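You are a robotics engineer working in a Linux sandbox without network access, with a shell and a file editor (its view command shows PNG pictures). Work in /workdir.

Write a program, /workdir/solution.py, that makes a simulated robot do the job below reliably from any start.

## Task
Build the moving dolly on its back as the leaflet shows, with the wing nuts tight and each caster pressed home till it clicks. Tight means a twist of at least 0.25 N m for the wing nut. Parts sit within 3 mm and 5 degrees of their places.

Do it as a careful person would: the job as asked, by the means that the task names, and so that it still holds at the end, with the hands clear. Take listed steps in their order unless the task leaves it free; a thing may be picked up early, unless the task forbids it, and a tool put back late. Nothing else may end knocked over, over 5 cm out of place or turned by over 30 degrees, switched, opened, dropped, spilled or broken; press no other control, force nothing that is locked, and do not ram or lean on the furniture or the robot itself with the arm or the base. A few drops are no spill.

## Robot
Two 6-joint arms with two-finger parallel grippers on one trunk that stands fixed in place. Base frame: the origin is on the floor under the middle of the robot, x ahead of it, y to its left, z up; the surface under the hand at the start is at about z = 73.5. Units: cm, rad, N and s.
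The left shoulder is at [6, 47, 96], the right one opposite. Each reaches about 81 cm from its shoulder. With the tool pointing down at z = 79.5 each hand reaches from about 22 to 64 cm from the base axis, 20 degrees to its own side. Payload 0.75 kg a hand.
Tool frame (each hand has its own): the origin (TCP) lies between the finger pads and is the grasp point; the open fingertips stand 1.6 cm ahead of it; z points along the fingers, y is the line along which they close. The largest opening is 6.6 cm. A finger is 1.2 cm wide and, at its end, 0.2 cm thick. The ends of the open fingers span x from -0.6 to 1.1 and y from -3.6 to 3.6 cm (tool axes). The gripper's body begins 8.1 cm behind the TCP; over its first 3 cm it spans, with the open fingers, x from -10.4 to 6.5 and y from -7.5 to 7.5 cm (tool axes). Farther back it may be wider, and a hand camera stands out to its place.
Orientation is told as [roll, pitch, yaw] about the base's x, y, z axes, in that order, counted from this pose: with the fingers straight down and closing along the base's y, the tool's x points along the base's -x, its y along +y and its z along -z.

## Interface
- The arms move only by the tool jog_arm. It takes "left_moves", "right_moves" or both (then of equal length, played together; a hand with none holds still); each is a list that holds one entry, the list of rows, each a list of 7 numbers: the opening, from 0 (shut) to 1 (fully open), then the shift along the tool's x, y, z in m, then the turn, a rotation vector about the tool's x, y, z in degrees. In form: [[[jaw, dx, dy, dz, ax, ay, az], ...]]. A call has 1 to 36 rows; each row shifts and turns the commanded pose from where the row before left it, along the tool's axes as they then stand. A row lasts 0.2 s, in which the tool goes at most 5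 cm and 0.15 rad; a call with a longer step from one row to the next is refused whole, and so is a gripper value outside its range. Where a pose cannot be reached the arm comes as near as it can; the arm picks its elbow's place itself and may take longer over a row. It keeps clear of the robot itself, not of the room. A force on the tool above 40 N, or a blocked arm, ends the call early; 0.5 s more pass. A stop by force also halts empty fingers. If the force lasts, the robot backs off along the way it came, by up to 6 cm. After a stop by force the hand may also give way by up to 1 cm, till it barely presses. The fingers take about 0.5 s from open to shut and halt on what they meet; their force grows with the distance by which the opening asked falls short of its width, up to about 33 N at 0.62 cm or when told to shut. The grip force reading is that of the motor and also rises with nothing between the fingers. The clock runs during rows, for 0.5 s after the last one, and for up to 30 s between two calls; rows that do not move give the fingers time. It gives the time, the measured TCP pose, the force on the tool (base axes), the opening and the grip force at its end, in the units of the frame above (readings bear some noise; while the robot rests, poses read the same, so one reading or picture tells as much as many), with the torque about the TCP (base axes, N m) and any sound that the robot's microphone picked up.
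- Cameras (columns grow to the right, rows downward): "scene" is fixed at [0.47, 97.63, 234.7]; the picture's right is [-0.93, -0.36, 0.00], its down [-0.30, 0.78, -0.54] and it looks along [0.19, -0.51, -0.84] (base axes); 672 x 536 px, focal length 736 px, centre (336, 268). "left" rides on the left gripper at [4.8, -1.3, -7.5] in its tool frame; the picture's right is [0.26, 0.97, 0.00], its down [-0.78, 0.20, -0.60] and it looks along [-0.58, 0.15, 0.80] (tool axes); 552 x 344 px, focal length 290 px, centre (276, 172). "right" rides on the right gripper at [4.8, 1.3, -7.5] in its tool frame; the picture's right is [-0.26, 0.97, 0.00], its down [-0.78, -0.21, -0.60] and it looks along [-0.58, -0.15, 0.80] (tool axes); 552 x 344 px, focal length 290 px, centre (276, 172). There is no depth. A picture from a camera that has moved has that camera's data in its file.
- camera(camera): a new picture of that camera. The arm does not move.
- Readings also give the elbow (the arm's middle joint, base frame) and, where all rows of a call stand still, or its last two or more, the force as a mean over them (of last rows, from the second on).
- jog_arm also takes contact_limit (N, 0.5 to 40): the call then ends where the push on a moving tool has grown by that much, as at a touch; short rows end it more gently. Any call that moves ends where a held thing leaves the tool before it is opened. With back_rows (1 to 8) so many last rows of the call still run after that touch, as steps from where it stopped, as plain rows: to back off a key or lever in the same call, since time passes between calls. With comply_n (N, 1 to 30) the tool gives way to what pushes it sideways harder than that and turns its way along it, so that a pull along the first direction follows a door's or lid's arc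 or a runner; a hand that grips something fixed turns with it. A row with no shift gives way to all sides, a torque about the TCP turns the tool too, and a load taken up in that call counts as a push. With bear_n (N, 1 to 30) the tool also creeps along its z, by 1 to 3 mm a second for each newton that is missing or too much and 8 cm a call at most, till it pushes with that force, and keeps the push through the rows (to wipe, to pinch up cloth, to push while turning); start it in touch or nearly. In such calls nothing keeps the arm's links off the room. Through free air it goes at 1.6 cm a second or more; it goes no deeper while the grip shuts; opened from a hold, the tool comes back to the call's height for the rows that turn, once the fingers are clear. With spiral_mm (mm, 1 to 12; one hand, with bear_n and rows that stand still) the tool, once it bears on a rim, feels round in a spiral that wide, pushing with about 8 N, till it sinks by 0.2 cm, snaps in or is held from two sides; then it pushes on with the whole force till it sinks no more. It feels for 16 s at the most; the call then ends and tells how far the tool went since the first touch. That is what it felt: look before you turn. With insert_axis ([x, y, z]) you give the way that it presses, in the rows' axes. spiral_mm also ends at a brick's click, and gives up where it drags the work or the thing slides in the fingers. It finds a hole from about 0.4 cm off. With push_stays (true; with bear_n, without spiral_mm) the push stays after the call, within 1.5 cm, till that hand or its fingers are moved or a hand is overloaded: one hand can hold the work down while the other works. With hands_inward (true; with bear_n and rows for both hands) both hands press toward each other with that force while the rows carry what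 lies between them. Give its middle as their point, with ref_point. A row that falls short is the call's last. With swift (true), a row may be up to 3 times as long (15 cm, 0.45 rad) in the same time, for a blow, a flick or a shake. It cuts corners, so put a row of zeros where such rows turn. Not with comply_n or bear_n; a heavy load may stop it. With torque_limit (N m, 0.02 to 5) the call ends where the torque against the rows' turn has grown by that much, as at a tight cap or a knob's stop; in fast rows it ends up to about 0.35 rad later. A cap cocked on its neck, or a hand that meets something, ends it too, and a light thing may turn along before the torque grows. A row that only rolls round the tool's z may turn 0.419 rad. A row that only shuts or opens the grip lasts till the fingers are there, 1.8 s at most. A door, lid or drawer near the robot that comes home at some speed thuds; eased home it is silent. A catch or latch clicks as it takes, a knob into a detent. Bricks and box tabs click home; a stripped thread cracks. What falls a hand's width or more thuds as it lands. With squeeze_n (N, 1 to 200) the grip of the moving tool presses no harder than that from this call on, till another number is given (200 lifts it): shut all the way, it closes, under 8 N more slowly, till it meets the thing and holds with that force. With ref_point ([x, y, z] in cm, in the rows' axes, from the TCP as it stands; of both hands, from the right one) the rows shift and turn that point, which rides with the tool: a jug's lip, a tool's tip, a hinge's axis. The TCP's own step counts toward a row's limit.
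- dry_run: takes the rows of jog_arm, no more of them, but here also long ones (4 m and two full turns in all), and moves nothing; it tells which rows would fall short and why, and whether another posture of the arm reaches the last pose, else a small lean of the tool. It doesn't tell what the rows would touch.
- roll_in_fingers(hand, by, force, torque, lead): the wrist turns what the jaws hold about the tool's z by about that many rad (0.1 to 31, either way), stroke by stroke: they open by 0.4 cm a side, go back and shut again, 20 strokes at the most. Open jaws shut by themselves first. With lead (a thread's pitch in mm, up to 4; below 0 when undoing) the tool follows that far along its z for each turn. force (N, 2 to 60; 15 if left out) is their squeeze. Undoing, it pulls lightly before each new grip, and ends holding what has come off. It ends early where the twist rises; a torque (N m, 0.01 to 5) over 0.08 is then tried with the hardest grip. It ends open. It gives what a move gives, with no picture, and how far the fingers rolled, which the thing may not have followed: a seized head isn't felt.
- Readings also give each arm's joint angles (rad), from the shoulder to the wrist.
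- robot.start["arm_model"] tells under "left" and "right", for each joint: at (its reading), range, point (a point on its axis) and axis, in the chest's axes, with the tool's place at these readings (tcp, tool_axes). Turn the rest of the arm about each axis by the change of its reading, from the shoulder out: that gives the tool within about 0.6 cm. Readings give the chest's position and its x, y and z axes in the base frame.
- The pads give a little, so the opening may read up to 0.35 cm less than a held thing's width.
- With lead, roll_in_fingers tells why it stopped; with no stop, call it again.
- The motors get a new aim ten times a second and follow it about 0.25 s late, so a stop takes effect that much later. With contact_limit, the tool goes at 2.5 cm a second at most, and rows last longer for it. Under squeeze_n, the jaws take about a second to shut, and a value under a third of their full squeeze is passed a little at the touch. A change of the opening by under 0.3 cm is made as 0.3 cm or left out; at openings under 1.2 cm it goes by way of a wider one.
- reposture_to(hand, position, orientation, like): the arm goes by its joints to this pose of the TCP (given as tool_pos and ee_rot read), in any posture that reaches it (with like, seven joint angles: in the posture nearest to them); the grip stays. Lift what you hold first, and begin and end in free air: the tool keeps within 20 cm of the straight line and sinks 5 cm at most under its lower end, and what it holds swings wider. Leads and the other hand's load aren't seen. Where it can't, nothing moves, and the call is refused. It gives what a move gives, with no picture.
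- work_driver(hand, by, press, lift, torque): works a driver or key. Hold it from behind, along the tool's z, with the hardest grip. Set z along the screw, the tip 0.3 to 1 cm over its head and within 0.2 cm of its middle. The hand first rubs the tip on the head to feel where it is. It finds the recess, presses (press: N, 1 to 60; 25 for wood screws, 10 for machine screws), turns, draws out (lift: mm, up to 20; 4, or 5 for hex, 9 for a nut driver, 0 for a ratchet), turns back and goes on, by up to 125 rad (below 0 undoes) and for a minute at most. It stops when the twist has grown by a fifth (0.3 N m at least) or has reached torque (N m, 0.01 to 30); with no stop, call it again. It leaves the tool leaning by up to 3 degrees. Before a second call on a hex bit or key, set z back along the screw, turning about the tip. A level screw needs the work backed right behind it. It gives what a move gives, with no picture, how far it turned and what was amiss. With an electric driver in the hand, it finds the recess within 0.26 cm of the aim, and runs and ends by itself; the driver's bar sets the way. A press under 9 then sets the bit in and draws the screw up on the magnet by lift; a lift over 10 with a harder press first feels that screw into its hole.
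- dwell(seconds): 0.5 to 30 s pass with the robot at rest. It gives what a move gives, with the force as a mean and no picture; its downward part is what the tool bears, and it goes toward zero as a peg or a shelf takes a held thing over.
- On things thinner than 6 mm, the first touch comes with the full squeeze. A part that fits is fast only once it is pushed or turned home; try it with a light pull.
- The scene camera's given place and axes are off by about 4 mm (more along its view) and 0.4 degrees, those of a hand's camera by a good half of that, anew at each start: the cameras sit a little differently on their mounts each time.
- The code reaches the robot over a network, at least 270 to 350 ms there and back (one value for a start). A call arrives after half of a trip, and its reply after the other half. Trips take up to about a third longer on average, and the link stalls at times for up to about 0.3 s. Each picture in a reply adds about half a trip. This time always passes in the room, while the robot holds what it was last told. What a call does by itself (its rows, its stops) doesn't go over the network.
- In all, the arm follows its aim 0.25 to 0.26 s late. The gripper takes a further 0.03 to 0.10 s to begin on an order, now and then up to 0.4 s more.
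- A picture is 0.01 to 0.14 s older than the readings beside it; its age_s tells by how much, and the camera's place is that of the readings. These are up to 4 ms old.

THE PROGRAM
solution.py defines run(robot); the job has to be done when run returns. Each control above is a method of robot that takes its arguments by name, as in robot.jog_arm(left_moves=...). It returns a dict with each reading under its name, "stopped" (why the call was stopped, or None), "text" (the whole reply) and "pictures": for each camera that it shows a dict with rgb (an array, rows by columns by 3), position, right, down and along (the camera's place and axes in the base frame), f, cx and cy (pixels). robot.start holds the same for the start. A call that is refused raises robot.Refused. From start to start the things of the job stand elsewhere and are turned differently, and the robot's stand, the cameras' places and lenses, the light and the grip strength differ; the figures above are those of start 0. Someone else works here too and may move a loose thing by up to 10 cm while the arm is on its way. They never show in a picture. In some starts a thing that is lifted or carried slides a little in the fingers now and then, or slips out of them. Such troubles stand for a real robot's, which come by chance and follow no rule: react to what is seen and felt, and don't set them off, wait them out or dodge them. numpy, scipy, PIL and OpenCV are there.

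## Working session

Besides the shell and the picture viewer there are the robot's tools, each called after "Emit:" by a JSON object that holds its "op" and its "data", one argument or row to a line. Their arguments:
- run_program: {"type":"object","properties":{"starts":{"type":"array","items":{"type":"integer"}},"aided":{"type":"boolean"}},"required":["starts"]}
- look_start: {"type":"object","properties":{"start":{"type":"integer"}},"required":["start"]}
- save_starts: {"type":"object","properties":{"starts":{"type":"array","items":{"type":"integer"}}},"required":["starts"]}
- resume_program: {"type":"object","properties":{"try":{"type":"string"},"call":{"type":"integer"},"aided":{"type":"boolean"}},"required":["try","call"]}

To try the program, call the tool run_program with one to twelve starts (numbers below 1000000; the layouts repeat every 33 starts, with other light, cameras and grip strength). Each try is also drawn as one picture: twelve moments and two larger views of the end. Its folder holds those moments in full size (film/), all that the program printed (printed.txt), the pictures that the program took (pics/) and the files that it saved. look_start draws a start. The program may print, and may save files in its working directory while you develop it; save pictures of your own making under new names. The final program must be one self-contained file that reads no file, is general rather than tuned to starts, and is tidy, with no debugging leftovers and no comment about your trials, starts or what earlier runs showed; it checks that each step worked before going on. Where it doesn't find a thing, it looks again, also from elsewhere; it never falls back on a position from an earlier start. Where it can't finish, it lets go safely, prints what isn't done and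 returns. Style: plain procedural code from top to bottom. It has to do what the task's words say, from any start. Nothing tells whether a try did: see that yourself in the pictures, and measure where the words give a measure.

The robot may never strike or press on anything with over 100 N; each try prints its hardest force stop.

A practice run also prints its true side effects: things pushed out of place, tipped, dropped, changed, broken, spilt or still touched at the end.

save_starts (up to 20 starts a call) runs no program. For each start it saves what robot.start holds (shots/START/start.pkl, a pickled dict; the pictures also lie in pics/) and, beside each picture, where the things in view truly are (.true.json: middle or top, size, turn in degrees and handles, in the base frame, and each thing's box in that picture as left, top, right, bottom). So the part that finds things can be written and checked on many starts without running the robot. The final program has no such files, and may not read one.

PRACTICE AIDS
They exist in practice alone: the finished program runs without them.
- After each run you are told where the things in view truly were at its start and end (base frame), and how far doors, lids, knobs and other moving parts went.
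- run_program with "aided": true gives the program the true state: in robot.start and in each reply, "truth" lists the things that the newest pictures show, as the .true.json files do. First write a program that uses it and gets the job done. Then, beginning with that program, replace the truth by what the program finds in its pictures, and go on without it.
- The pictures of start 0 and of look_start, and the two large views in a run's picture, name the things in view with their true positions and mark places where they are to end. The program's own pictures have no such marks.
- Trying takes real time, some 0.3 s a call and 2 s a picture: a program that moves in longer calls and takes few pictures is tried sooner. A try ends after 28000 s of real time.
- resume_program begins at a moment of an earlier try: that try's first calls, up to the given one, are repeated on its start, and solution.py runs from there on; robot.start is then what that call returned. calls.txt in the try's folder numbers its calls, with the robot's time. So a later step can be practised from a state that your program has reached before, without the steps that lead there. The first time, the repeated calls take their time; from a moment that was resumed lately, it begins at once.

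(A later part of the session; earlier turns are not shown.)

```bash
cd /workdir; cat src/p3_vision.py src/p4_room.py src/p6a_looks.py
```

```text
# ---------------------------------------------------------------- fitting shapes to the edges in pictures

OPPONENT = np.array([[.33, .34, .33], [2, -2, 0], [0, 2, -2.]])


def square(R):
    u, _, v = np.linalg.svd(R)
    return u @ v


def view_of(picture):
    axes = np.array([picture['right'], picture['down'], picture['along']]).T
    return dict(T=frame(square(axes), picture['position']), f=picture['f'], robot=[],
                centre=np.array([picture['cx'], picture['cy']]) - 0.5, rgb=picture['rgb'],
                image=cv2.GaussianBlur(picture['rgb'].astype(np.float32), (0, 0), 0.6))


def project(view, points):
    p = apply(inv(view['T']), points)
    return p[..., :2] / np.maximum(p[..., 2:], 1e-3) * view['f'] + view['centre']


def rays_of(view, pixels):
    flat = (np.asarray(pixels, float) - view['centre']) / view['f']
    return unit(np.concatenate([flat, np.ones(flat.shape[:-1] + (1,))], axis=-1)) @ view['T'][:3, :3].T


def aimed_at(rays, mid, size):
    return np.flatnonzero(rays @ mid > np.sqrt(mid @ mid - size ** 2)) if mid @ mid > size ** 2 else np.arange(len(rays))


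def cast(eye, rays, things):
    """For each ray the depth, material, face normal and number of the thing that it meets first."""
    depth, stuff = np.full(len(rays), 1e4), np.full(len(rays), TABLE)
    face, owner = np.zeros((len(rays), 3)), np.full(len(rays), -1)
    for k, thing in enumerate(things):
        near = aimed_at(rays, thing['T'][:3, 3] - eye, RADIUS[thing['kind']])
        origin, ways = apply(inv(thing['T']), eye), rays[near] @ thing['T'][:3, :3]
        for s in SHAPES[thing['kind']] if len(near) else []:
            some = aimed_at(ways, s['mid'] - origin, s['size'])
            if not len(some):
                continue
            slope = ways[some] @ s['planes'][:, :3].T + 1e-12
            at = -(s['planes'][:, :3] @ origin + s['planes'][:, 3]) / slope
            entries = np.where(slope < 0, at, -1e9)
            first, entry, some = entries.argmax(1), entries.max(1), near[some]
            hit = (entry < np.where(slope > 0, at, 1e9).min(1)) & (entry > 0) & (entry < depth[some])
            some = some[hit]
            depth[some], stuff[some], owner[some] = entry[hit], s['stuff'], k
            face[some] = s['planes'][first[hit], :3] @ thing['T'][:3, :3].T
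    return depth, stuff, face, owner


def outline(thing, eye):
    """Points on a thing's edges and on the limbs of its round bodies, with the ways these run."""
    points, ways = [], []
    for s in SHAPES[thing['kind']]:
        points.append(s['points'])
        ways.append(s['ways'])
        if s['cone']:
            T, r0, z0, r1, z1 = s['cone']
            x, y, z = apply(inv(thing['T'] @ T), eye)
            half = np.arccos(np.clip((r0 + (r1 - r0) * (z - z0) / (z1 - z0)) / np.hypot(x, y), -1, 1))
            n = max(1, round((z1 - z0) / 0.25))
            for a in np.arctan2(y, x) + np.array([half, -half]) if 0 < half < PI else []:
                low, high = apply(T, [[r0 * np.cos(a), r0 * np.sin(a), z0], [r1 * np.cos(a), r1 * np.sin(a), z1]])
                points.append(low + (high - low) * (np.arange(n)[:, None] + 0.5) / n)
                ways.append(np.tile(unit(high - low), (n, 1)))
    return apply(thing['T'], np.vstack(points)), np.vstack(ways) @ thing['T'][:3, :3].T


def edges(view, used, others, reach):
    """The visible edge points of the used things, and how well the picture shows such an edge across each."""
    eye, (height, width) = view['T'][:3, 3], view['image'].shape[:2]
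    things = used + without(others + view['robot'], *used)
    lines = [outline(thing, eye) for thing in used]
    who = np.concatenate([np.full(len(points), k) for k, (points, _) in enumerate(lines)])
    points, ways = np.vstack([p for p, _ in lines]), np.vstack([w for _, w in lines])
    pixels, depth = project(view, points), (points - eye) @ view['T'][:3, 2]
    along = project(view, points + 0.01 * ways) - pixels
    ok = (depth > 1) & (pixels > 3).all(1) & (pixels < [width - 4, height - 4]).all(1) & (abs(along).sum(1) > 1e-4)
    points, who, pixels, along, depth = points[ok], who[ok], pixels[ok], unit(along[ok]), depth[ok]
    across = along @ [[0, 1], [-1, 0]]
    probes = np.vstack([pixels + k * across for k in (0, -1.1, 1.1, -4, 4)])
    far, stuff, face, owner = (a.reshape(5, len(points), *a.shape[1:]) for a in cast(eye, rays_of(view, probes), things))
    fingers = used[0]['kind'] == 'finger'
    crease = ((face[1] * face[2]).sum(1) < 0.75) | (abs(far[1] - far[2]) > 0.6 + 0.02 * depth)
    ok = (far[0] > np.linalg.norm(points - eye, axis=1) - 0.12) & ((owner[1] == who) | (owner[2] == who))
    ok &= (stuff[1] != stuff[2]) if fingers else ((stuff[1] != stuff[2]) | crease) & (stuff != ROBOT).all(0)
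    if not ok.any():
        return None
    points, who, pixels, along, depth, across = (a[ok] for a in (points, who, pixels, along, depth, across))
    before, after = stuff[1, ok], stuff[2, ok]
    track = pixels[:, None] + np.arange(-reach - 1, reach + 1.01, 0.5)[:, None] * across[:, None]
    profile = sum(cv2.remap(view['image'], (track + k * along[:, None]).astype(np.float32), None, cv2.INTER_LINEAR,
                            borderMode=cv2.BORDER_REPLICATE) for k in (-1, 0, 1)) / 3
    slope = (profile[:, 2:] - profile[:, :-2]) / (cv2.blur(profile, (13, 1))[:, 1:-1] + 25) @ OPPONENT.T
    step = (TINT[after] - TINT[before]) * [1, 2, 2]
    step[((before == STEEL) | (after == STEEL)) & (abs(step[:, 0]) < 0.7) | (before + after == TABLE + PINE), 0] = 0
    sure = np.linalg.norm(step, axis=1) > 0.35
    see_through = ((before == HOLE) | (after == HOLE)) & bool(used[0]['held'])
    score = np.where((sure & ~see_through)[:, None], np.einsum('psc,pc->ps', slope, unit(step)), abs(slope[..., 0])).clip(0)
    pull = np.c_[across, -(across * (pixels - view['centre'])).sum(1) / view['f']] * (view['f'] / depth)[:, None]
    return dict(points=points, who=who, pixels=pixels, score=score, weight=np.where(sure, 1.0, 0.35),
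                pull=pull @ view['T'][:3, :3].T)


def ridges(score, offsets, near, width):
    """For each edge point the best ridge of its score near a given offset: where it lies and how clear it is."""
    mid = score[:, 1:-1]
    strength = mid / (mid + 0.06) * (mid >= score[:, :-2]) * (mid > score[:, 2:])
    j = (np.sqrt(mid) * strength * np.exp(-0.5 * ((offsets[1:-1] - near[:, None]) / width) ** 2)).argmax(1)
    i = np.arange(len(j))
    a, b, c = score[i, j], score[i, j + 1], score[i, j + 2]
    return offsets[j + 1] + 0.25 * (a - c) / np.minimum(a - 2 * b + c, -1e-9) * (strength[i, j] > 0), strength[i, j]


def rough_step(found, A, moved, reach):
    """A random search for the motion that lays the most edge points on edges of the picture."""
    soft = found['score'] / (found['score'] + 0.12) * found['weight'][:, None]
    pool, spread = np.zeros((1, A.shape[1])), 1.0
    for blur in (reach / 5, reach / 8, reach / 12, reach / 20):
        field = cv2.GaussianBlur(cv2.dilate(soft, np.ones((1, 2 * int(blur) + 1))), (0, 1), max(blur, 1.5))
        field[:, [0, -1]] = 0
        tries = np.vstack([pool, pool[RANDOM.integers(len(pool), size=1000)] + spread * RANDOM.normal(size=(1000, A.shape[1]))])
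        at = np.clip(((tries @ A.T + reach + 0.5) * 2 + 0.5).astype(int), 0, field.shape[1] - 1)
        value = field[np.arange(len(A)), at].mean(1) - 0.002 * ((tries + moved) ** 2).sum(1)
        pool, spread = tries[np.argsort(-value)[:20]], spread * 0.4
    return pool[0]


def fit(views, used, others, freedoms, reaches=(8, 4, 2.5)):
    """Moves the used things till their edges lie on those in the views.

    A freedom is (things that move together, frame of that motion, spread of its six parts). Each used thing gets
    its 'match' (the share of its visible edge that is found) and 'seen' (how much edge is visible).
    Returns the covariance of the motions, or None where too little is in view."""
    spread = np.concatenate([f[2] for f in freedoms])
    moved = np.zeros(len(spread))
    for thing in used:
        thing.update(match=0.0, seen=0.0)
    for reach in reaches:
        found = [e for e in (edges(view, used, others, reach) for view in views) if e]
        if sum(len(e['who']) for e in found) < 8:
            return None
        found = {key: np.concatenate([e[key] for e in found]) for key in found[0]}
        columns = []
        for members, P, _ in freedoms:
            moves = np.array([any(thing is m for m in members) for thing in used])[found['who'], None]
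            columns += [moves * found['pull'] @ P[:3, :3],
                        moves * np.cross(found['points'] - P[:3, 3], found['pull']) @ P[:3, :3]]
        A, offsets = np.hstack(columns) * spread, np.arange(-reach - 0.5, reach + 0.51, 0.5)
        x, width = np.zeros(len(spread)), reach / 2
        if reach > 12:
            x, width = rough_step(found, A, moved, reach), max(reach / 8, 1.5)
        for _ in range(6):
            at, strength = ridges(found['score'], offsets, A @ x, width)
            trust = found['weight'] * strength / (1 + ((at - A @ x) / (0.6 * width)) ** 2) ** 2 / max(width, 1) ** 2
            stiffness = (A.T * trust) @ A + np.eye(len(x))
            x, width = np.linalg.solve(stiffness, (A.T * trust) @ at - moved), max(width * 0.75, 0.8)
        moved += x
        for (members, P, _), six in zip(freedoms, (x * spread).reshape(-1, 6)):
            for thing in members:
                thing['T'] = P @ motion(six) @ inv(P) @ thing['T']
    good = (abs(at - A @ x) < 1.2) & (strength > 0.35)
    for k, thing in enumerate(used):
        weight = found['weight'] * (found['who'] == k)
        thing.update(seen=weight.sum(), match=(weight * good).sum() / max(weight.sum(), 1e-6))
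    STATE['drawn'] = dict(pixels=found['pixels'], good=good)  # DEV
    return inv(stiffness) * np.outer(spread, spread)


# ---------------------------------------------------------------- free room round the hand

CELL, MAP_ORIGIN, MAP_SIZE, MAP_LEVELS, FAR_ENOUGH = 0.25, np.array([8.0, -72.0]), np.array([320, 576]), 72, 8.0


def hand_cloud():
    """Points on the hand as (x, y, z, the way they move on opening, padding)."""
    points = []
    for z in (1.59, 1.2, 0.7, 0.1, -0.6, -1.5, -2.8, -4.3):
        k = (1.59 - z) / 5.89
        x0, x1, inner, outer = -0.19 - 2.12 * k, 0.78 + 1.2 * k, 0.58 * k, 0.2 + 2.58 * k
        for side in (-1, 1):
            points += [(x, side * y, z, side, 0.4 * k) for x, y in
                       ((x0, inner), (x1, inner), (x0, outer), (x1, outer), ((x0 + x1) / 2, outer))]
    points += [(3.3, side * y, -5.3, side, 0.4) for y in (0.7, 2.5) for side in (-1, 1)]
    points += [(x, y, -8.1, 0, 0.4) for x in (-3, 0, 3) for y in (-7.5, -4, 0, 4, 7.5)]
    points += [(x, y, z, 0, 0.8) for x, z in ((-6, -9), (-10.4, -9), (-10.4, -14)) for y in (-2.4, 2.4)]
    points += [(6.3, y, z, 0, 0.5) for y in (-2.2, 2.2) for z in (-7.2, -9.2)]
    points += [(0, 0, z, 0, 3.8) for z in (-14, -18, -22)]
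    return np.array(points)


def body_cloud(kind):
    points = np.vstack([s['points'] for s in SHAPES[kind]])
    points = np.vstack([points, points * dict(spine=(1, 0, 1), rail=(0, 1, 1)).get(kind, 1)])
    return points[np.unique(np.floor(points / 0.9), axis=0, return_index=True)[1]]


HAND_CLOUD = hand_cloud()
CLOUDS = {kind: body_cloud(kind) for kind in ('deck', 'leaflet', 'stand', 'spine', 'rail', 'nut', 'ring', 'caster')}


def cells_of(points):
    cells = ((points[..., :2] - MAP_ORIGIN) / CELL + 0.5).astype(np.int32)
    return cells[..., 0].clip(0, MAP_SIZE[0] - 1), cells[..., 1].clip(0, MAP_SIZE[1] - 1)


def room_of(things, steep):
    """A height map of the things and, level by level, the distance to them; height counts steep times."""
    tops = np.full(MAP_SIZE, TABLE_Z, np.float32)
    for thing in things:
        i, j = cells_of(apply(thing['T'], CORNERS[thing['kind']]))
        i, j = (a.ravel() for a in np.meshgrid(np.arange(i.min(), i.max() + 1), np.arange(j.min(), j.max() + 1)))
        eye = thing['T'][:3, 3] + [0, 0, 500]
        rays = unit(np.c_[MAP_ORIGIN + CELL * np.c_[i, j], np.full(len(i), TABLE_Z + 2)] - eye)
        tops[i, j] = np.maximum(tops[i, j], eye[2] + cast(eye, rays, [thing])[0] * rays[:, 2])
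    gaps, below = [], np.full(MAP_SIZE, FAR_ENOUGH, np.float32)
    for level in TABLE_Z + 0.05 + CELL * np.arange(MAP_LEVELS):
        below = np.minimum(below + steep * CELL, FAR_ENOUGH)
        if level < tops.max():
            below = np.minimum(below, CELL * (cv2.distanceTransform((tops <= level).astype(np.uint8), cv2.DIST_L2, 5) - 0.5))
        gaps.append(below)
    return dict(tops=tops, gaps=np.array(gaps), steep=steep)


def platform_gap(points):
    x, y, z = np.moveaxis(points, -1, 0)
    return np.minimum(np.maximum(x - PLATFORM_X, z - PLATFORM_Z), np.maximum(np.hypot(x - 6, abs(y) - 47) - 7.5, z - 101))


def gap_at(room, points):
    """How far points are from anything."""
    i, j = cells_of(points)
    level = ((points[..., 2] - TABLE_Z) / CELL + 0.5).astype(np.int32).clip(0, MAP_LEVELS - 1)
    gap = np.minimum(room['gaps'][level, i, j], room['steep'] * (points[..., 2] - room['tops'][i, j]))
    for leaflet in all_of('leaflet'):
        x, y, z = np.moveaxis(apply(inv(leaflet['T']), points), -1, 0)
        gap = np.minimum(gap, np.maximum(np.maximum(0.88 * (LEAFLET_SLOPE * z - x), abs(y) - LEAFLET_HALF), z - LEAFLET_HEIGHT) - 1)
    return np.minimum(gap, platform_gap(points))


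def hand_points(tools, opening):
    points = HAND_CLOUD[:, :3] + np.asarray(opening)[..., None, None] / 2 * HAND_CLOUD[:, 3:4] * [0, 1, 0]
    return apply(tools, points)


def hand_gap(room, hand, q, opening):
    """The hand's least gap. The robot also keeps off its platform by the motors' reckoning."""
    gap = np.minimum(gap_at(room, hand_points(tool_at(hand, q), opening) - HAND_CLOUD[:, 4:] * [0, 0, 0.5]),
                     platform_gap(hand_points(forward(hand, q), opening)) + 0.3)
    return (gap - HAND_CLOUD[:, 4]).min(axis=-1)


def room_for(*free, steep=3):
    """The room among all things but the given ones and those in a hand."""
    return room_of([t for t in others_than(*free) if not t['held'] and t['kind'] != 'leaflet'], steep)


# ---------------------------------------------------------------- looking

ERROR_SPREAD = np.array([.012, .006, .006] + [.04] * 3 + [.25, .25, .7] + [.06] * 3 + [.004] * 3)


def told_mount(hand):
    s = SIDE[hand]
    return frame(square(np.array([[0.2558 * s, -0.7756, -0.5771], [0.9667, 0.2054 * s, 0.1525 * s], [0, -0.597, 0.8023]])),
                 [4.77, -1.26 * s, -7.52])


def find_mount(hand, picture):
    """Where the camera truly sits on the hand, from the open fingers in its picture."""
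    view = dict(view_of(picture), T=told_mount(hand))
    fingers = fingers_at(np.eye(4), STATE[hand]['width'])
    fit([view], fingers, [], [(fingers, view['T'], [0.2] * 3 + [0.003] * 3)], (20, 8, 4))
    trace('mount', hand, [round(f['match'], 2) for f in fingers])  # DEV
    return shift(0, STATE[hand]['width'] / 2) @ inv(fingers[0]['T']) @ view['T']


def robot_in_view(camera, tool=None):
    """The parts of the robot that may hide something from a camera."""
    parts = [new_thing('platform', np.eye(4))]
    for hand in SIDE:
        links = chain(hand, STATE[hand]['q'])
        parts.append(new_thing('foot', links[0]))
        if hand == camera:
            parts += fingers_at(tool, STATE[hand]['width'])
        else:
            parts += [new_thing('link', links[1]), new_thing('link', links[2]), new_thing('palm', links[5])]
            parts += fingers_at(links[5], STATE[hand]['width'])
    return parts


def look(camera):
    view = view_of(STATE['robot'].camera(camera=camera)['pictures'][camera])
    if camera in SIDE:
        view['q'] = inverse(camera, view['T'] @ inv(told_mount(camera)))
        view['tool'] = tool_at(camera, view['q'])
        view['T'] = view['tool'] @ STATE[camera]['mount']
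    return dict(view, camera=camera, robot=robot_in_view(camera, view.get('tool')))


def assembly():
    return [STATE['deck']] + [thing for thing in STATE['things'] if thing['seat'] is not None]


def move_assembly(T):
    change = T @ inv(STATE['deck']['T'])
    for thing in assembly():
        thing['T'] = change @ thing['T']


def flat_at(x, y, yaw):
    return shift(x, y, TABLE_Z) @ rz(yaw)


def level_assembly():
    T = STATE['deck']['T']
    move_assembly(flat_at(T[0, 3], T[1, 3], yaw_of(T)))


def solve_errors(sights):
    """Both arms' errors and the deck's place, from where each picture puts its hand over the deck."""
    T = STATE['deck']['T']
    spread = np.r_[ERROR_SPREAD, ERROR_SPREAD, 3, 3, 0.2]
    start = np.r_[np.zeros(30), T[0, 3], T[1, 3], yaw_of(T)]

    def misfit(x):
        values, rows = start + x * spread, [x]
        for errors, hand in zip((values[:15], values[15:30]), SIDE):
            own = [s for s in sights if s['hand'] == hand]
            if own:
                eyes = tool_at(hand, np.array([s['q'] for s in own]), errors) @ STATE[hand]['mount']
                off = six_of(inv(eyes) @ flat_at(*values[30:]) @ inv(np.array([s['deck'] for s in own])))
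                off = np.einsum('nij,nj->ni', np.array([s['weight'] for s in own]), off)
                rows.append((off / (1 + (off ** 2).sum(1, keepdims=True) / 25) ** 0.25).ravel())
        return np.concatenate(rows)

    result = least_squares(misfit, np.zeros(33), max_nfev=40)
    values = start + result.x * spread
    STATE['left']['errors'], STATE['right']['errors'] = values[:15], values[15:30]
    move_assembly(flat_at(*values[30:]))
    return np.linalg.norm(result.fun[33:].reshape(-1, 6), axis=1)


def sight_deck(hand, sights):
    """Adds to the sights where the deck lies in the hand's camera."""
    view, deck = look(hand), STATE['deck']
    known = sum(s['hand'] == hand for s in sights)
    for spread, reaches in (([0.5] * 3 + [0.015] * 3, (20, 8, 4, 2.5)), ([1] * 3 + [0.04] * 3, (48, 12, 6, 3)),
                            ([2] * 3 + [0.06] * 3, (80, 24, 8, 3)))[known < 2:]:
        seen = dict(deck)
        doubt = fit([view], [seen], others_than(deck), [([seen], view['T'], spread)], reaches)
        trace_view('sight', view, seen)  # DEV
        if doubt is not None and seen['match'] > 0.72 and seen['seen'] > 50:
            doubt = doubt + np.diag([0.03] * 3 + [0.0012] * 3) ** 2
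            sights.append(dict(hand=hand, q=view['q'], deck=inv(view['T']) @ seen['T'],
                               weight=np.linalg.cholesky(inv(doubt)).T))
            off = solve_errors(sights)
            trace('errors', off.round(1), STATE[hand]['errors'].round(3))  # DEV
            return True
    return False


def viewpoint(hand, target, distance, heading, tilt, roll=0.0):
    """A tool pose whose camera has the target in the part of its picture that the fingers leave free."""
    return shift(*target) @ rz(heading) @ ry(-tilt) @ DOWN @ rz(roll) @ shift(-4.8 + 0.4 * distance, 0, 7.5 - distance)


def calibrate(hand, sights):
    """Looks at the deck from postures that differ in every joint."""
    s, wanted = SIDE[hand], len(sights) + 8
    take_turn(hand)
    room = room_for(steep=1)
    x, y = STATE['deck']['T'][:2, 3]
    n = 600
    poses = np.array([viewpoint(hand, (x + a, y + s * b, 75), d, -s * heading, tilt, roll) for a, b, d, heading, tilt, roll in
                      RANDOM.uniform([-8, 2, 21, -1, -0.25, -1.2], [4, 16, 30, 2.2, 0.5, 1.2], (n, 6))])
    q = joints_for(hand, poses)
    ok = in_range(q) & (q[:, 2] > 0.55) & (q[:, 4] > 0.5) & (abs(q[:, 5]) < 2.6) & (poses[:, 2, 3] > 87)
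    ok &= hand_gap(room, hand, q, FULL_OPEN) > 2
    q, used = q[ok], [STATE[hand]['q']]
    for _ in range(14):
        scale = np.array([2, 2, 1.5, 1.5, 1.5, 0.7])
        novelty = np.linalg.norm((q[:, None] - np.array(used)) * scale, axis=2).min(1)
        used.append(q[np.argmax(novelty - 0.35 * abs(q - STATE[hand]['q']).max(1))])
        travel(hand, tool_at(hand, used[-1]), FULL_OPEN)
        sight_deck(hand, sights)
        if len(sights) == wanted:
            break
    return len(sights) > wanted - 4
```

```bash
cd /workdir; cat src/p6b_finding.py
```

```text
# ---------------------------------------------------------------- finding things

def resting(kind, up):
    """The pose of a thing that lies on a top with its own direction up pointing upward."""
    T = frame(Rotation.align_vectors([[0, 0, 1]], [up])[0].as_matrix(), 0)
    return shift(z=-apply(T, CORNERS[kind])[:, 2].min()) @ T


RESTS = {kind: [resting(kind, (0, 0, 1))] for kind in ('deck', 'stand', 'spine', 'rail', 'nut', 'ring')}
RESTS['caster'] = [resting('caster', (-0.18, side * 0.98, -0.08)) for side in (1, -1)]
RESTS['caster'].append(np.eye(4))
RESTS['leaflet'] = [np.eye(4)]
COLOUR = dict(deck=PINE, leaflet=PAPER, stand=PINE, spine=BLUE, rail=TEAK, ring=RED, caster=TYRE, nut=STEEL)
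MATCH = dict(deck=0.65, leaflet=0.6, stand=0.55, spine=0.6, rail=0.6, nut=0.55, ring=0.6, caster=0.6)
# The materials in light and shade, against the table: log brightness, red over green, green over blue.
PAINTS = np.array([(0, 0, 0, TABLE), (-0.45, 0, 0, TABLE), (-0.15, 0.145, 0.27, PINE), (-0.6, 0.17, 0.25, PINE), (-0.7, 0.32, 0.33, TEAK),
                   (-1.2, 0.34, 0.28, TEAK), (-0.48, -0.33, -0.4, BLUE), (-0.85, 0.88, 0.06, RED), (-1.15, 0, -0.02, TYRE)])
FIRST_MATCH = dict(nut=0.75, ring=0.75, caster=0.68)
COUNT = dict(deck=1, leaflet=1, stand=1, spine=1, rail=2, nut=4, ring=4, caster=4)
HEART = dict(caster=WHEEL, nut=(0, 0, 1.1), ring=(0, 0, 0))
LENGTHWISE = dict(spine=np.eye(3)[0], rail=np.eye(3)[1], stand=np.eye(3)[1])
TABLE_LOW, TABLE_HIGH = np.array([16, -62]), np.array([80, 64])


def stencil_of(kind, rest):
    """Points on a resting thing's own colour, and points just beside it."""
    corners, step = apply(rest, CORNERS[kind]), min(0.2 + RADIUS[kind] / 40, 0.6)
    rim = (2, 4) if kind == 'leaflet' else (0.6, 1.3)
    x, y = np.meshgrid(*(np.arange(corners[:, k].min() - rim[1], corners[:, k].max() + rim[1], step) for k in (0, 1)))
    points = np.c_[x.ravel(), y.ravel(), np.zeros(x.size)]
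    rays = unit(points - [0, 0, 2000])
    depth, stuff, _, _ = cast(np.array([0, 0, 2000]), rays, [new_thing(kind, rest)])
    points[:, 2] = 2000 + depth * rays[:, 2]
    inside = points[stuff == COLOUR[kind]]
    far, nearest = cKDTree(inside[:, :2]).query(points[:, :2])
    points[:, 2] = inside[nearest, 2]
    beside = points[(far > rim[0]) & (far < rim[1])]
    return [RANDOM.choice(some, 50 + int(6 * RADIUS[kind])) for some in (inside, beside)]


STENCILS = {kind: stencil_of(kind, RESTS[kind][0]) for kind in COLOUR}


def on_table(points):
    return ((points[..., :2] > TABLE_LOW) & (points[..., :2] < TABLE_HIGH)).all(axis=-1)


def foreseen(view, things):
    """For each pixel the material, owner and point that the known things make it show."""
    height, width = view['image'].shape[:2]
    rays, eye = rays_of(view, np.stack(np.meshgrid(np.arange(width), np.arange(height)), axis=-1).reshape(-1, 2)), view['T'][:3, 3]
    depth, stuff, _, owner = cast(eye, rays, things)
    depth = np.minimum(depth, (eye[2] - TABLE_Z) / np.maximum(-rays[:, 2], 1e-3))
    return stuff.reshape(height, width), owner.reshape(height, width), (eye + depth[:, None] * rays).reshape(height, width, 3)


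def grown(mask, pixels):
    return cv2.dilate(mask.astype(np.uint8), cv2.getStructuringElement(cv2.MORPH_ELLIPSE, (2 * pixels + 1,) * 2)) > 0


def paints_of(view, bare):
    """The material that each pixel's colour speaks for, and where there is fine grey detail."""
    logs = np.log(view['image'] + 8)
    tints = np.dstack([logs.mean(axis=2), logs[..., 0] - logs[..., 1], logs[..., 1] - logs[..., 2]])
    white = STATE['white'].get(view['camera'], np.array([5.3, 0.07, 0.12]))
    if bare.sum() > 4000:
        white = np.median(tints[bare & (tints[..., 0] >= np.median(tints[bare, 0]))], axis=0)
        STATE['white'][view['camera']] = white
    paint = PAINTS[(((tints[:, :, None] - white - PAINTS[:, :3]) * [0.3, 1, 1]) ** 2).sum(axis=3).argmin(axis=2), 3]
    smooth = cv2.GaussianBlur(tints[..., 0], (0, 0), 0.8)
    detail = cv2.morphologyEx(smooth, cv2.MORPH_GRADIENT, np.ones((3, 3))) > 0.11
    return paint, detail & ((paint == TABLE) | (paint == TYRE))


def stencil_scores(view, clues, stencil, poses):
    """From 1.5, where the clues fill the stencil and end at its edge, down to -1.5."""
    means = []
    for points in stencil:
        u, v = np.moveaxis(project(view, apply(poses, points)) + 1.5, -1, 0)
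        means.append(clues[v.clip(0, len(clues) - 1).astype(int), u.clip(0, clues.shape[1] - 1).astype(int)].mean(axis=-1))
    return means[0] - 0.5 * means[1]


def lay_stencil(view, clues, kind, tops, seeds):
    """The level pose that lays a kind's stencil best on the clues, by a random search from points that show its colour."""
    stencil, clues, eye = STENCILS[kind], np.pad(clues, 1), view['T'][:3, 3]
    yaws = RANDOM.uniform(-1, 1, 3000) * (0.6 if kind == 'leaflet' else PI)
    marks, seeds = (rz(yaws)[:, :3, :3] @ RANDOM.choice(stencil[0], 3000)[..., None])[..., 0], RANDOM.choice(seeds, 3000)
    places = np.c_[(seeds + (eye - seeds) * marks[:, 2:] / (eye[2] - seeds[:, 2:]) - marks)[:, :2], yaws]
    for spread in (0, 1, 1, 0.6, 0.4, 0.25, 0.15):
        if spread:
            noise = spread * RANDOM.normal(size=(500, 3)) * [0.5 + RADIUS[kind] / 10, 0.5 + RADIUS[kind] / 10, 0.12]
            places = np.vstack([places, RANDOM.choice(places, 500) + noise])
        poses = shift(places[:, 0], places[:, 1], tops[cells_of(places)]) @ rz(places[:, 2])
        scores = stencil_scores(view, clues, stencil, poses) - 3 * ~on_table(places)
        best = np.argsort(-scores)[:12]
        places = places[best]
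    return scores[best[0]], poses[best[0]]


def guesses(kind, pose):
    """The poses that a resting thing may have whose colour lies as the stencil does."""
    rest = RESTS[kind][0]
    if kind == 'nut':
        return [pose @ rz(k * PI / 6) @ rest for k in range(6)]
    if kind != 'caster':
        return [pose @ rest]
    wheel = apply(pose @ rest, WHEEL)
    poses = [shift(*wheel[:2], pose[2, 3]) @ rz(k * PI / 6) @ shift(*-apply(r, WHEEL)[:2]) @ r for r in RESTS[kind][:2] for k in range(12)]
    holes = [stand['T'] @ shift(0, y, STAND_TOP) for stand in all_of('stand') for y in STAND_HOLES]
    return poses + [hole @ rz(k * PI / 6) for hole in holes if np.hypot(*(hole[:2, 3] - wheel[:2])) < 4.5 for k in range(12)]


def matches(thing):
    return thing['match'] > MATCH[thing['kind']] and thing['seen'] > 8


def fit_loose(view, thing, slack, turn=None, tilt=None, polish=(3, 2.5)):
    """A copy of a thing that is fitted to the view, as it may have slid, turned and tilted so far."""
    trial, tilt = dict(thing), tilt or (0.08 if thing['kind'] == 'caster' or lean_of(thing['T']) > 0.05 else 0.01)
    spread = [slack, slack, 0.1 + tilt * max(RADIUS[thing['kind']] / 2 - 2, 1), tilt, tilt, turn or slack / max(RADIUS[thing['kind']], 3) * 1.5]
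    reach = int(1.8 * slack * view['f'] / apart(view['T'], thing['T'])) + 6
    near = [t for t in others_than(thing) if apart(t['T'], thing['T']) < RADIUS[t['kind']] + RADIUS[thing['kind']] + 10]
    doubt = fit([view], [trial], near, [([trial], level_at(thing['T']), spread)], (reach, 6, *polish))
    return dict(trial, doubt=np.inf if doubt is None else np.sqrt(doubt[0, 0] + doubt[1, 1]))


def merit(thing):
    return thing['seen'] * (thing['match'] - 0.5)


def swung(view, caster):
    """The best fit of a caster whose wheel is known better than the way its fork points."""
    swings = (shift(*WHEEL) @ HALF_TURNS[:, None] @ ry(np.arange(20) * PI / 10) @ shift(*np.negative(WHEEL))).reshape(-1, 4, 4)
    poses = caster['T'] @ swings
    trials = [dict(caster, T=T) for T in poses[apply(poses, CORNERS['caster'])[..., 2].min(axis=1) > TABLE_Z - 1.2]] + [caster]
    for keep in (41, 8, 3):
        trials = sorted((fit_loose(view, t, 0.25, 0.1, 0.1) for t in trials[-keep:]), key=merit)
    return trials[-1]


def tumbled(view, kind, pose, shows):
    """The best fit of a small thing in any attitude, for one that leans on something or has fallen."""
    eye, heart = view['T'][:3, 3], apply(pose @ RESTS[kind][0], HEART[kind])
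    pixels, middle = np.argwhere(shows)[:, ::-1], project(view, heart)
    for _ in range(3):
        away = np.linalg.norm(pixels - middle, axis=1)
        middle = pixels[away <= away.min() + 3 * view['f'] / np.linalg.norm(heart - eye)].mean(axis=0)
    ray, top, trials = rays_of(view, middle), min(pose[2, 3], TABLE_Z + DECK_TOP * (apart(pose, STATE['deck']['T']) < 23)), []
    for quaternion in RANDOM.normal(size=(dict(caster=260, nut=120, ring=25)[kind], 4)):
        T = frame(Rotation.from_quat(quaternion).as_matrix(), 0) @ shift(*np.negative(HEART[kind]))
        z = top - apply(T, CORNERS[kind])[:, 2].min()
        if kind != 'caster' or T[2, 2] > -0.5:
            trials.append(fit_loose(view, new_thing(kind, shift(*(eye + ray * (z - eye[2]) / ray[2])) @ T), 0.5, 0.25, 0.25, ()))
    for keep in (16, 4):
        trials = [fit_loose(view, t, 0.3, 0.15, 0.15) for t in sorted(trials, key=merit)[-keep:]]
    return swung(view, max(trials, key=merit)) if kind == 'caster' else max(trials, key=merit)


def propped(view, thing, pose):
    """The best fit of a long part that lies aslant on other things, if there are any under it."""
    kind, tops = thing['kind'], room_for()['tops']
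    eye, along, trials = view['T'][:3, 3], LENGTHWISE[kind], []
    if tops[cells_of(apply(thing['T'], 1.2 * CLOUDS[kind]))].max() < TABLE_Z + 0.5:
        return thing
    for slide, pitch, roll in RANDOM.uniform(-1, 1, (100, 3)) * [8, 0.16, 0.3]:
        T = pose @ RESTS[kind][0] @ motion(np.r_[slide * along, pitch * np.cross(along, (0, 0, 1)) + roll * along])
        points = apply(T, CLOUDS[kind])
        lift = (tops[cells_of(points)] - points[:, 2]).max()
        trials.append(new_thing(kind, shift(*(eye - T[:3, 3]) * lift / (eye[2] - T[2, 3])) @ T))
    for keep, slack in ((100, 1.5), (12, 1), (4, 0.4)):
        trials = sorted((fit_loose(view, t, slack, 0.05, slack / 15) for t in trials[-keep:]), key=merit)
    return trials[-1]


def end_in_view(view, thing, clues):
    """Whether the clues tell how far along its own length a long thing lies."""
    slid = [dict(thing, T=thing['T'] @ shift(*slide * LENGTHWISE[thing['kind']])) for slide in (0, 3, -3)]
    cover = [clues[foreseen(view, [t])[1] == 0].sum() for t in slid]
    return cover[0] > max(cover[1:]) + 100


def discover(view, kinds):
    """Adds to the known things those of the given kinds that the view shows and that are not yet accounted for."""
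    stuff, _, points = foreseen(view, view['robot'] + STATE['things'])
    paint, detail = paints_of(view, (stuff == TABLE) & on_table(points))
    hidden = grown(grown(stuff == ROBOT, 8) & np.isin(paint, (TYRE, TABLE)) & (view['image'].mean(axis=2) < 120), 3)
    near = np.linalg.norm(points - view['T'][:3, 3], axis=2) < 50
    tops = room_of([t for t in STATE['things'] if t['seat'] is not None or t['kind'] in ('deck', 'stand')], 1)['tops']
    for kind in kinds:
        if kind == 'leaflet':
            shows = grown(detail, 4) & ~grown(stuff == PINE, 4)
        elif kind == 'nut':
            shows = grown(detail & ~grown(np.isin(stuff, (STEEL, TYRE, HUB, HOLE, PAPER)), 6) & ~grown(paint == TEAK, 3), 1)
            shows &= ~(grown(stuff == TABLE, 4) & grown(stuff != TABLE, 4))
        else:
            shows = (paint == COLOUR[kind]) & ~grown((stuff == COLOUR[kind]) | (stuff == PAPER), 3)
        for _ in range(8):
            seeds = points[shows & ~hidden & on_table(points - [20 * (kind == 'leaflet'), 0, 0]) & (near | (kind in ('deck', 'leaflet')))]
            if len(seeds) < 30 or COUNT[kind] == len(all_of(kind)) == 1:
                break
            score, pose = lay_stencil(view, np.where(hidden, 0, np.where(shows, 1, -1)), kind, tops, seeds)
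            if score < (0.8 if kind == 'nut' else 0.45):
                break
            best = max((fit_loose(view, new_thing(kind, T), 0.4 + RADIUS[kind] / 20, 0.2 if RADIUS[kind] < 8 else 0.05)
                        for T in guesses(kind, pose)), key=merit)
            plain = new_thing(kind, pose @ RESTS[kind][0])
            if best['match'] < 0.75 and kind in HEART and len(all_of(kind)) < COUNT[kind] and share_in_view(view, plain, []) > 0.9:
                best = max(best, tumbled(view, kind, pose, shows & ~hidden), key=merit)
                trace('tumbled')  # DEV
            elif best['match'] < 0.85 and kind in ('spine', 'rail') and len(all_of(kind)) < COUNT[kind] and score > 0.75:
                best = max(best, propped(view, best, pose), key=merit)
                trace('propped')  # DEV
            good = matches(best) and best['doubt'] < (2.5 if kind == 'leaflet' else 0.4) and best['match'] > FIRST_MATCH.get(kind, 0)
            if good and kind in LENGTHWISE:
                good = end_in_view(view, best, np.where(paint == stuff, -1, 1) * ((np.isin(stuff, (TABLE, PINE)) | shows) & ~hidden))
            trace('found' if good else 'rejected', kind, best['T'][:3, 3], 'score %.2f match %.2f seen %.0f doubt %.2f lean %.0f' % (score, best['match'], best['seen'], best['doubt'], np.degrees(lean_of(best['T']))))  # DEV
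            covered, owner, _ = foreseen(view, [best if good else plain])
            shows &= ~grown(owner == 0, 4)
            if good:
                STATE['things'].append(best)
                stuff = np.where(owner == 0, covered, stuff)


def loose(kind=None):
    return [t for t in others_than(STATE['deck']) if t['seat'] is None and not t['held'] and kind in (None, t['kind'])]


def forget(thing):
    STATE.update(things=others_than(thing), missed=thing['T'][:2, 3])
    thing['held'] = None


def in_picture(view, points, margin):
    pixels = project(view, points)
    return ((pixels > margin) & (pixels < np.array(view['image'].shape[1::-1]) - margin)).all(axis=-1)


def share_in_view(view, thing, others):
    points, eye = apply(thing['T'], CLOUDS[thing['kind']]), view['T'][:3, 3]
    depth = cast(eye, unit(points - eye), view['robot'] + others)[0]
    return (in_picture(view, points, 3) & (depth > np.linalg.norm(points - eye, axis=1) - 0.4)).mean()


def levelled(thing):
    """A thing's pose without the small errors in tilt and height that lying on a level top rules out."""
    T = thing['T']
    for rest in RESTS[thing['kind']]:
        for top in (TABLE_Z, TABLE_Z + DECK_TOP, TABLE_Z + STAND_TOP):
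            if rest[2, :3] @ T[2, :3] > 0.997 and abs(T[2, 3] - rest[2, 3] - top) < 0.5:
                return frame(rz(yaw_of(T @ inv(rest)))[:3, :3] @ rest[:3, :3], [T[0, 3], T[1, 3], top + rest[2, 3]])
    return T


def take_in(view):
    """Brings what is known of the loose things up to date with a view."""
    for thing in sorted(loose(), key=lambda t: apart(t['T'], view['T'])):
        share = share_in_view(view, thing, others_than(thing))
        if share > 0.2 and apart(thing['T'], view['T']) < 45 + RADIUS[thing['kind']]:
            thing['T'] = levelled(thing)
            trial = fit_loose(view, thing, 1.5 if thing['kind'] == 'leaflet' else 0.6)
            if thing['kind'] == 'caster' and matches(trial) and trial['seen'] > 100 and levelled(thing) is thing['T']:
                trial = swung(view, trial)
            trace('refit', thing['kind'], trial['T'][:3, 3], 'by %.2f share %.2f match %.2f seen %.0f doubt %.2f' % (apart(trial['T'], thing['T']), share, trial['match'], trial['seen'], trial['doubt']), 'lean %.0f' % np.degrees(lean_of(trial['T'])))  # DEV
            if matches(trial) and trial['doubt'] < 0.3:
                thing['T'] = trial['T']
            elif not matches(trial) and share > max(trial['match'] + 0.15, 0.4) and thing['kind'] != 'leaflet':
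                trace('FORGET', thing['kind'], thing['T'][:3, 3])  # DEV
                forget(thing)
    trace_look('take_in', view)  # DEV
    discover(view, ('leaflet', 'stand', 'spine', 'rail', 'ring', 'caster', 'nut'))


def patch(x0, x1, y0, y1):
    """A grid of points on the table."""
    x, y = np.meshgrid(np.arange(max(x0, 20), min(x1, 76), 2.5), np.arange(max(y0, -59), min(y1, 60), 2.5))
    return np.c_[x.ravel(), y.ravel(), np.full(x.size, TABLE_Z + 1)]


def lookouts(hand, points):
    """Poses high over the things, and which of the points the hand's camera sees well from each."""
    targets = RANDOM.choice(points, 700)
    outward = np.arctan2(targets[:, 1] - 47 * SIDE[hand], targets[:, 0] - 6)
    poses = np.array([viewpoint(hand, target, distance, heading + turn, tilt, roll) for target, heading, (distance, turn, tilt, roll) in
                      zip(targets, outward, RANDOM.uniform([22, -1.9, -0.3, -0.6], [33, 1.9, 0.6, 0.6], (700, 4)))])
    q = joints_for(hand, poses)
    poses = poses[in_range(q) & (q[:, 2] > 0.55) & (poses[:, 2, 3] > 88) & (poses[:, 0, 3] < 64) & (hand_gap(room_for(steep=1), hand, q, FULL_OPEN) > 3.5)]
    eyes = poses @ STATE[hand]['mount']
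    across, down, depth = np.moveaxis(apply(inv(eyes), points), -1, 0)
    height, far = eyes[:, 2, 3:] - TABLE_Z, np.linalg.norm([across, down, depth], axis=0)
    past_platform = points[:, 0] + (eyes[:, 0, 3:] - points[:, 0]) * (PLATFORM_Z - TABLE_Z) / height > PLATFORM_X + 3
    return poses, (abs(across) < 0.8 * depth) & (abs(down / depth + 0.25) < 0.23) & (far < np.minimum(42, 1.45 * height)) & past_platform


def survey(hand, points, enough=lambda: False):
    """Looks over points of the table, as far as the hand gets to see them, or till enough is found."""
    take_turn(hand)
    poses, sees = lookouts(hand, points)
    unseen = sees.any(axis=0)
    while (sees & unseen).sum(axis=1).max() > min(2, len(points) / 40) and not enough():
        k = np.argmax((sees & unseen).sum(axis=1) / (3 + abs(joints_for(hand, poses) - STATE[hand]['q']).max(axis=1)))
        travel(hand, poses[k], FULL_OPEN)
        take_in(look(hand))
        unseen &= ~sees[k]


def all_found():
    return all(len(all_of(kind)) >= n for kind, n in COUNT.items() if kind != 'leaflet')


def survey_table(enough=lambda: False):
    for hand, points in (('left', patch(0, 70, 0, 99)), ('right', patch(0, 99, -99, 0))):
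        if not enough():
            survey(hand, points, enough)


def find_deck():
    """Finds the deck with the scene camera or else with a hand's, and names its ends from right to left."""
    for hand in SIDE:
        park(hand)
    discover(look('scene'), ('deck', 'leaflet'))
    for hand, y in (('right', -12), ('left', 18), ('right', 0), ('left', 6)):
        if not all_of('deck'):
            take_turn(hand)
            travel(hand, viewpoint(hand, (38, y, TABLE_Z), 36, -0.7 * SIDE[hand], 0.1), FULL_OPEN)
            discover(look(hand), ('deck', 'leaflet'))
    for deck in all_of('deck'):
        STATE['deck'] = dict(deck, T=deck['T'] @ rz(PI * (yaw_of(deck['T']) > 0)))
        STATE['things'] = [STATE['deck']] + others_than(deck)
    return bool(all_of('deck'))
```

```bash
cd /workdir; cat src/p7_plans.py; cat sub.py; nproc; free -g
```

```text
# ---------------------------------------------------------------- choosing hands, grasps and places to hand over

PINCH = (0.3, 0, 1.14)
TO_PINCH = shift(*np.negative(PINCH))
STEPS = ('spine', 'rail', 'nut', 'ring', 'caster')
ROLLS = (0, 0.13, -0.13, 0.25, -0.25)
BACK_OFF = 4.5
SET_DOWN_COST = 5.0
ALIKE = dict(spine=HALF_TURNS, rail=HALF_TURNS, nut=HALF_TURNS, ring=ALL_ROUND, caster=np.eye(4)[None])
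ALIKE_IN_SEAT = dict(ALIKE, nut=ALL_ROUND, caster=ALL_ROUND)


def depth_in(kind, points):
    return np.max([-(points @ s['planes'][:, :3].T + s['planes'][:, 3]).max(axis=-1) for s in SHAPES[kind]], axis=0)


def grasps_of(kind):
    """The ways to hold a part: the tool's pose on it, the width held, the opening to come with, and a cost."""
    tilts = np.radians([0, 10, -10, 20, -20, 32, -32, 44, -44])
    steep = np.radians([0, 20, -20, 42, -42, 52, -52, 70, -70, 86, -86, 106, -106, 126, -126])
    if kind == 'spine':
        ways = [(shift(x, 0, z) @ ry(t), 3.0, 0.1 * x * x + z) for x in (0, 2, -2, 4, -4) for z in (0.1, 0.35) for t in tilts]
    elif kind == 'rail':
        ways = [(shift(0, y, 1.7 if y else 2.45) @ rz(PI / 2) @ ry(t), 4.58, 0.15 * y * y) for y in (0, 3, -3) for t in tilts]
    elif kind == 'nut':
        ways = [(rz(turn) @ shift(-0.25, 0, 0.85) @ ry(t), 1.66, 2 * abs(turn)) for turn in (0, 0.35, -0.35) for t in tilts]
        ways += [(shift(z=1.6) @ rz(PI / 2) @ ry(t), 4.22, 1.5) for t in np.r_[tilts, steep[7:]]]
    elif kind == 'ring':
        ways = [(shift(z=0.15) @ ry(t), 5.6, 0) for t in tilts]
    else:
        ways = [(shift(*WHEEL) @ ry(round_wheel) @ rx(t) @ rz(flip * PI / 2) @ shift(z=-0.35), 4.98, abs(round_wheel))
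                for round_wheel in np.radians([0, 17, -17, 34, 50, -30]) for flip in (1, -1) for t in steep]
        ways += [(shift(*WHEEL) @ ry(t) @ shift(z=1.55) @ flip, 1.94, 2.5) for t in steep for flip in HALF_TURNS]
        ways += [(shift(z=z) @ rz(side * PI / 2 + turn) @ ry(PI / 2 + t) @ shift(z=-0.2) @ flip, width, cost)
                 for z, width, cost in ((0.4, 3.6, 3), (-1.2, 0.94, 4.5)) for side in (1, -1) for turn in (0, 0.35, -0.35, 0.65, -0.65)
                 for t in (0, 0.35, -0.35, 0.7) for flip in HALF_TURNS]
    grasps = [(T @ DOWN @ TO_PINCH, width, min(width + spare, FULL_OPEN), cost + extra)
              for T, width, cost in ways for spare, extra in ((1.4, 0), (0.75, 1.2))]
    grasps = [g for g in grasps if depth_in(kind, hand_points(g[0], g[2])).max() < -0.1 and
              depth_in(kind, hand_points(g[0], g[1] + 0.2)).max() < 0.03]
    return dict(zip(('T', 'width', 'opening', 'cost'), map(np.array, zip(*grasps))))


GRASPS = {kind: grasps_of(kind) for kind in STEPS}


def strain(q):
    """The cost of coming near the ends of the joints' ranges."""
    margin = np.minimum(q - JOINT_LOW, JOINT_HIGH - q)
    return 2.5 * np.exp(-margin.clip(0) / [0.1, 0.08, 0.12, 0.2, 0.2, 0.15]).sum(axis=-1)


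def pose_costs(room, hand, tools, openings, least=0.1):
    """What it costs to work at these tool poses; infinite where one is out of reach or has no room."""
    shape, tools = tools.shape[:-2], tools.reshape(-1, 4, 4)
    openings, costs = np.broadcast_to(openings, shape).ravel(), np.full(len(tools), np.inf)
    some = np.flatnonzero(tools[:, 2, 2] < -0.55)
    q, back, up = (joints_for(hand, T) for T in (tools[some], tools[some] @ shift(z=-BACK_OFF), shift(z=BACK_OFF) @ tools[some]))
    ok = in_range(q) & in_range(back) & in_range(up + [0, 0, 0.08, 0, 0, 0])
    some, q, back = some[ok], q[ok], back[ok]
    for part in np.array_split(np.arange(len(some)), len(some) // 2000 + 1):
        gap = hand_gap(room, hand, q[part], openings[some[part]])
        part, gap = part[gap > least], gap[gap > least]
        for k in (0.3, 0.65, 1):
            gap = np.minimum(gap, hand_gap(room, hand, q[part] + k * (back[part] - q[part]), openings[some[part]]))
        lean = PI - lean_of(tools[some[part]])
        costs[some[part]] = np.where(gap > least, 5 * np.exp((0.1 - gap) / 0.3) + strain(q[part]) + 2 * lean ** 2, np.inf)
    return costs.reshape(shape)


def rolled(roll):
    """The hand leant to one finger's side; the part turns to suit the pads as they shut."""
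    return inv(TO_PINCH) @ rx(roll) @ TO_PINCH


def grasp_costs(room, kind, poses, roll=0.0):
    """Costs by hand, pose and grasp."""
    grasps = GRASPS[kind]
    tools = poses[..., None, :, :] @ grasps['T'] @ rolled(roll)
    return np.array([pose_costs(room, hand, tools, grasps['opening']) for hand in SIDE]) + grasps['cost'] + 10 * abs(roll) + 50 * roll ** 2


def seat_at(kind, seat):
    """Where a seat is now. Rings and casters go by their rail, which has some play on the deck."""
    T = STATE['deck']['T'] @ seat
    if kind in ('ring', 'caster'):
        rail = min((t for t in assembly() if t['kind'] == 'rail'), key=lambda t: apart(t['T'], T))
        T = rail['T'] @ inv(rail['seat']) @ seat
    return T


def seat_costs(room, kind, seat):
    costs = grasp_costs(room, kind, seat_at(kind, seat) @ ALIKE_IN_SEAT[kind]).min(axis=1)
    if kind == 'nut':
        costs[:, lean_of(GRASPS[kind]['T'] @ DOWN) > 0.05] = np.inf
    return costs


def spare_places(room, kind):
    """Poses on the deck or the table where a part can lie free and steady."""
    deck = STATE['deck']['T']
    spots = [apply(deck, (x, y, 0)) for x in (-11, -7.5, -4, 0, 4, 7.5, 11) for y in (-8.4, -7, -5, 5, 7, 8.4)]
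    spots += [(x, y, 0) for x in np.arange(24, 58, 5.5) for y in np.arange(-56, 50, 6.0)]
    turns = rz(yaw_of(deck) + np.arange(dict(ring=1, caster=12).get(kind, 6)) * PI / 6)
    spots = np.array(spots)
    spots[:, 2] = room['tops'][cells_of(spots)]
    spots = spots[(spots[:, 2] < TABLE_Z + 0.05) | (abs(spots[:, 2] - TABLE_Z - DECK_TOP) < 0.05)]
    poses = (shift(*spots.T)[:, None, None] @ turns[:, None] @ np.array(RESTS[kind][:2])).reshape(-1, 4, 4)
    top = np.repeat(spots[:, 2], len(poses) // len(spots))[:, None]
    points = apply(poses, CLOUDS[kind])
    under = np.linalg.norm(CLOUDS[kind][:, :2], axis=1) < 7.5
    steady = (abs(room['tops'][cells_of(points[:, under])] - top) < 0.05).all(axis=1) & (points[..., 1].min(axis=1) > -59)
    points[..., 2] = top + 0.6
    gaps = gap_at(room, points).min(axis=1)
    poses, gaps = poses[steady & (gaps > 0.7)], gaps[steady & (gaps > 0.7)]
    some = np.argsort(abs(poses[:, 1, 3] + 8) + RANDOM.uniform(0, 45, len(poses)))[:360]
    return poses[some], 3 * np.exp((0.7 - gaps[some]) / 0.4)


def by_places(room, kind, straight):
    """Spare places, and for each hand, place and grasp the cost of setting a part down there and going on to its seat."""
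    places, place_costs = spare_places(room, kind)
    at_place = grasp_costs(room, kind, places[:, None] @ ALIKE[kind]).min(axis=2)
    onward = straight
    for _ in range(2):
        from_place = (at_place + onward[:, None]).min(axis=(0, 2), initial=np.inf)
        costs = at_place + (from_place + place_costs + SET_DOWN_COST)[:, None]
        onward = np.minimum(straight, costs.min(axis=1, initial=np.inf))
    return places, costs


def best_move(things, seat, whim=0.0):
    """The cheapest way to begin bringing one of the things to the seat; whim varies the choice after a failure."""
    kind = things[0]['kind']
    room = room_for(*things) if len(things) == 1 else room_for()
    rooms = [room_for(t) for t in things]
    picks = np.array([[grasp_costs(own, kind, t['T'] @ ALIKE[kind], roll) for t, own in zip(things, rooms)] for roll in ROLLS])
    picks += whim * RANDOM.random(picks.shape)
    onward = straight = seat_costs(room, kind, seat)
    if (picks + straight[:, None]).min() > picks.min() + SET_DOWN_COST + 1.5:
        places, via = by_places(room, kind, straight)
        onward = np.minimum(straight, via.min(axis=1, initial=np.inf))
    costs = picks + onward[:, None]
    r, t, h, alike, g = np.unravel_index(costs.argmin(), costs.shape)
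    return dict(cost=costs.min(), thing=things[t], hand=list(SIDE)[h], grasp=ALIKE[kind][alike] @ GRASPS[kind]['T'][g], roll=ROLLS[r],
                width=GRASPS[kind]['width'][g], opening=GRASPS[kind]['opening'][g],
                place=places[via[h, :, g].argmin()] if onward[h, g] < straight[h, g] else None)


def seats_of(kind):
    """A kind's seats on the deck, the right end and the far side first."""
    top = DECK_TOP + RAIL_TOP
    corners = [(x, y) for x in (1, -1) for y in (1, -1)]
    return dict(spine=[shift(z=DECK_TOP + 0.8)], rail=[shift(x * STUD_X, 0, DECK_TOP) for x in (1, -1)],
                nut=[shift(x * STUD_X, y * STUD_Y, top) for x, y in corners],
                ring=[shift(x * STUD_X, y * BOSS_Y, top + 0.7) for x, y in corners],
                caster=[shift(x * STUD_X, y * BOSS_Y, DECK_TOP + BOSS_TOP + COLLAR) for x, y in corners])[kind]
def sub(f,a,b):
    f=f if '/' in f else __import__('glob').glob('/workdir/src/'+f+'*')[0]
    s=open(f).read(); assert s.count(a)==1,(f,a,s.count(a)); open(f,'w').write(s.replace(a,b))
2
               total        used        free      shared  buff/cache   available
Mem:               3           0           3           0           0           3
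Swap:              0           0           0
```

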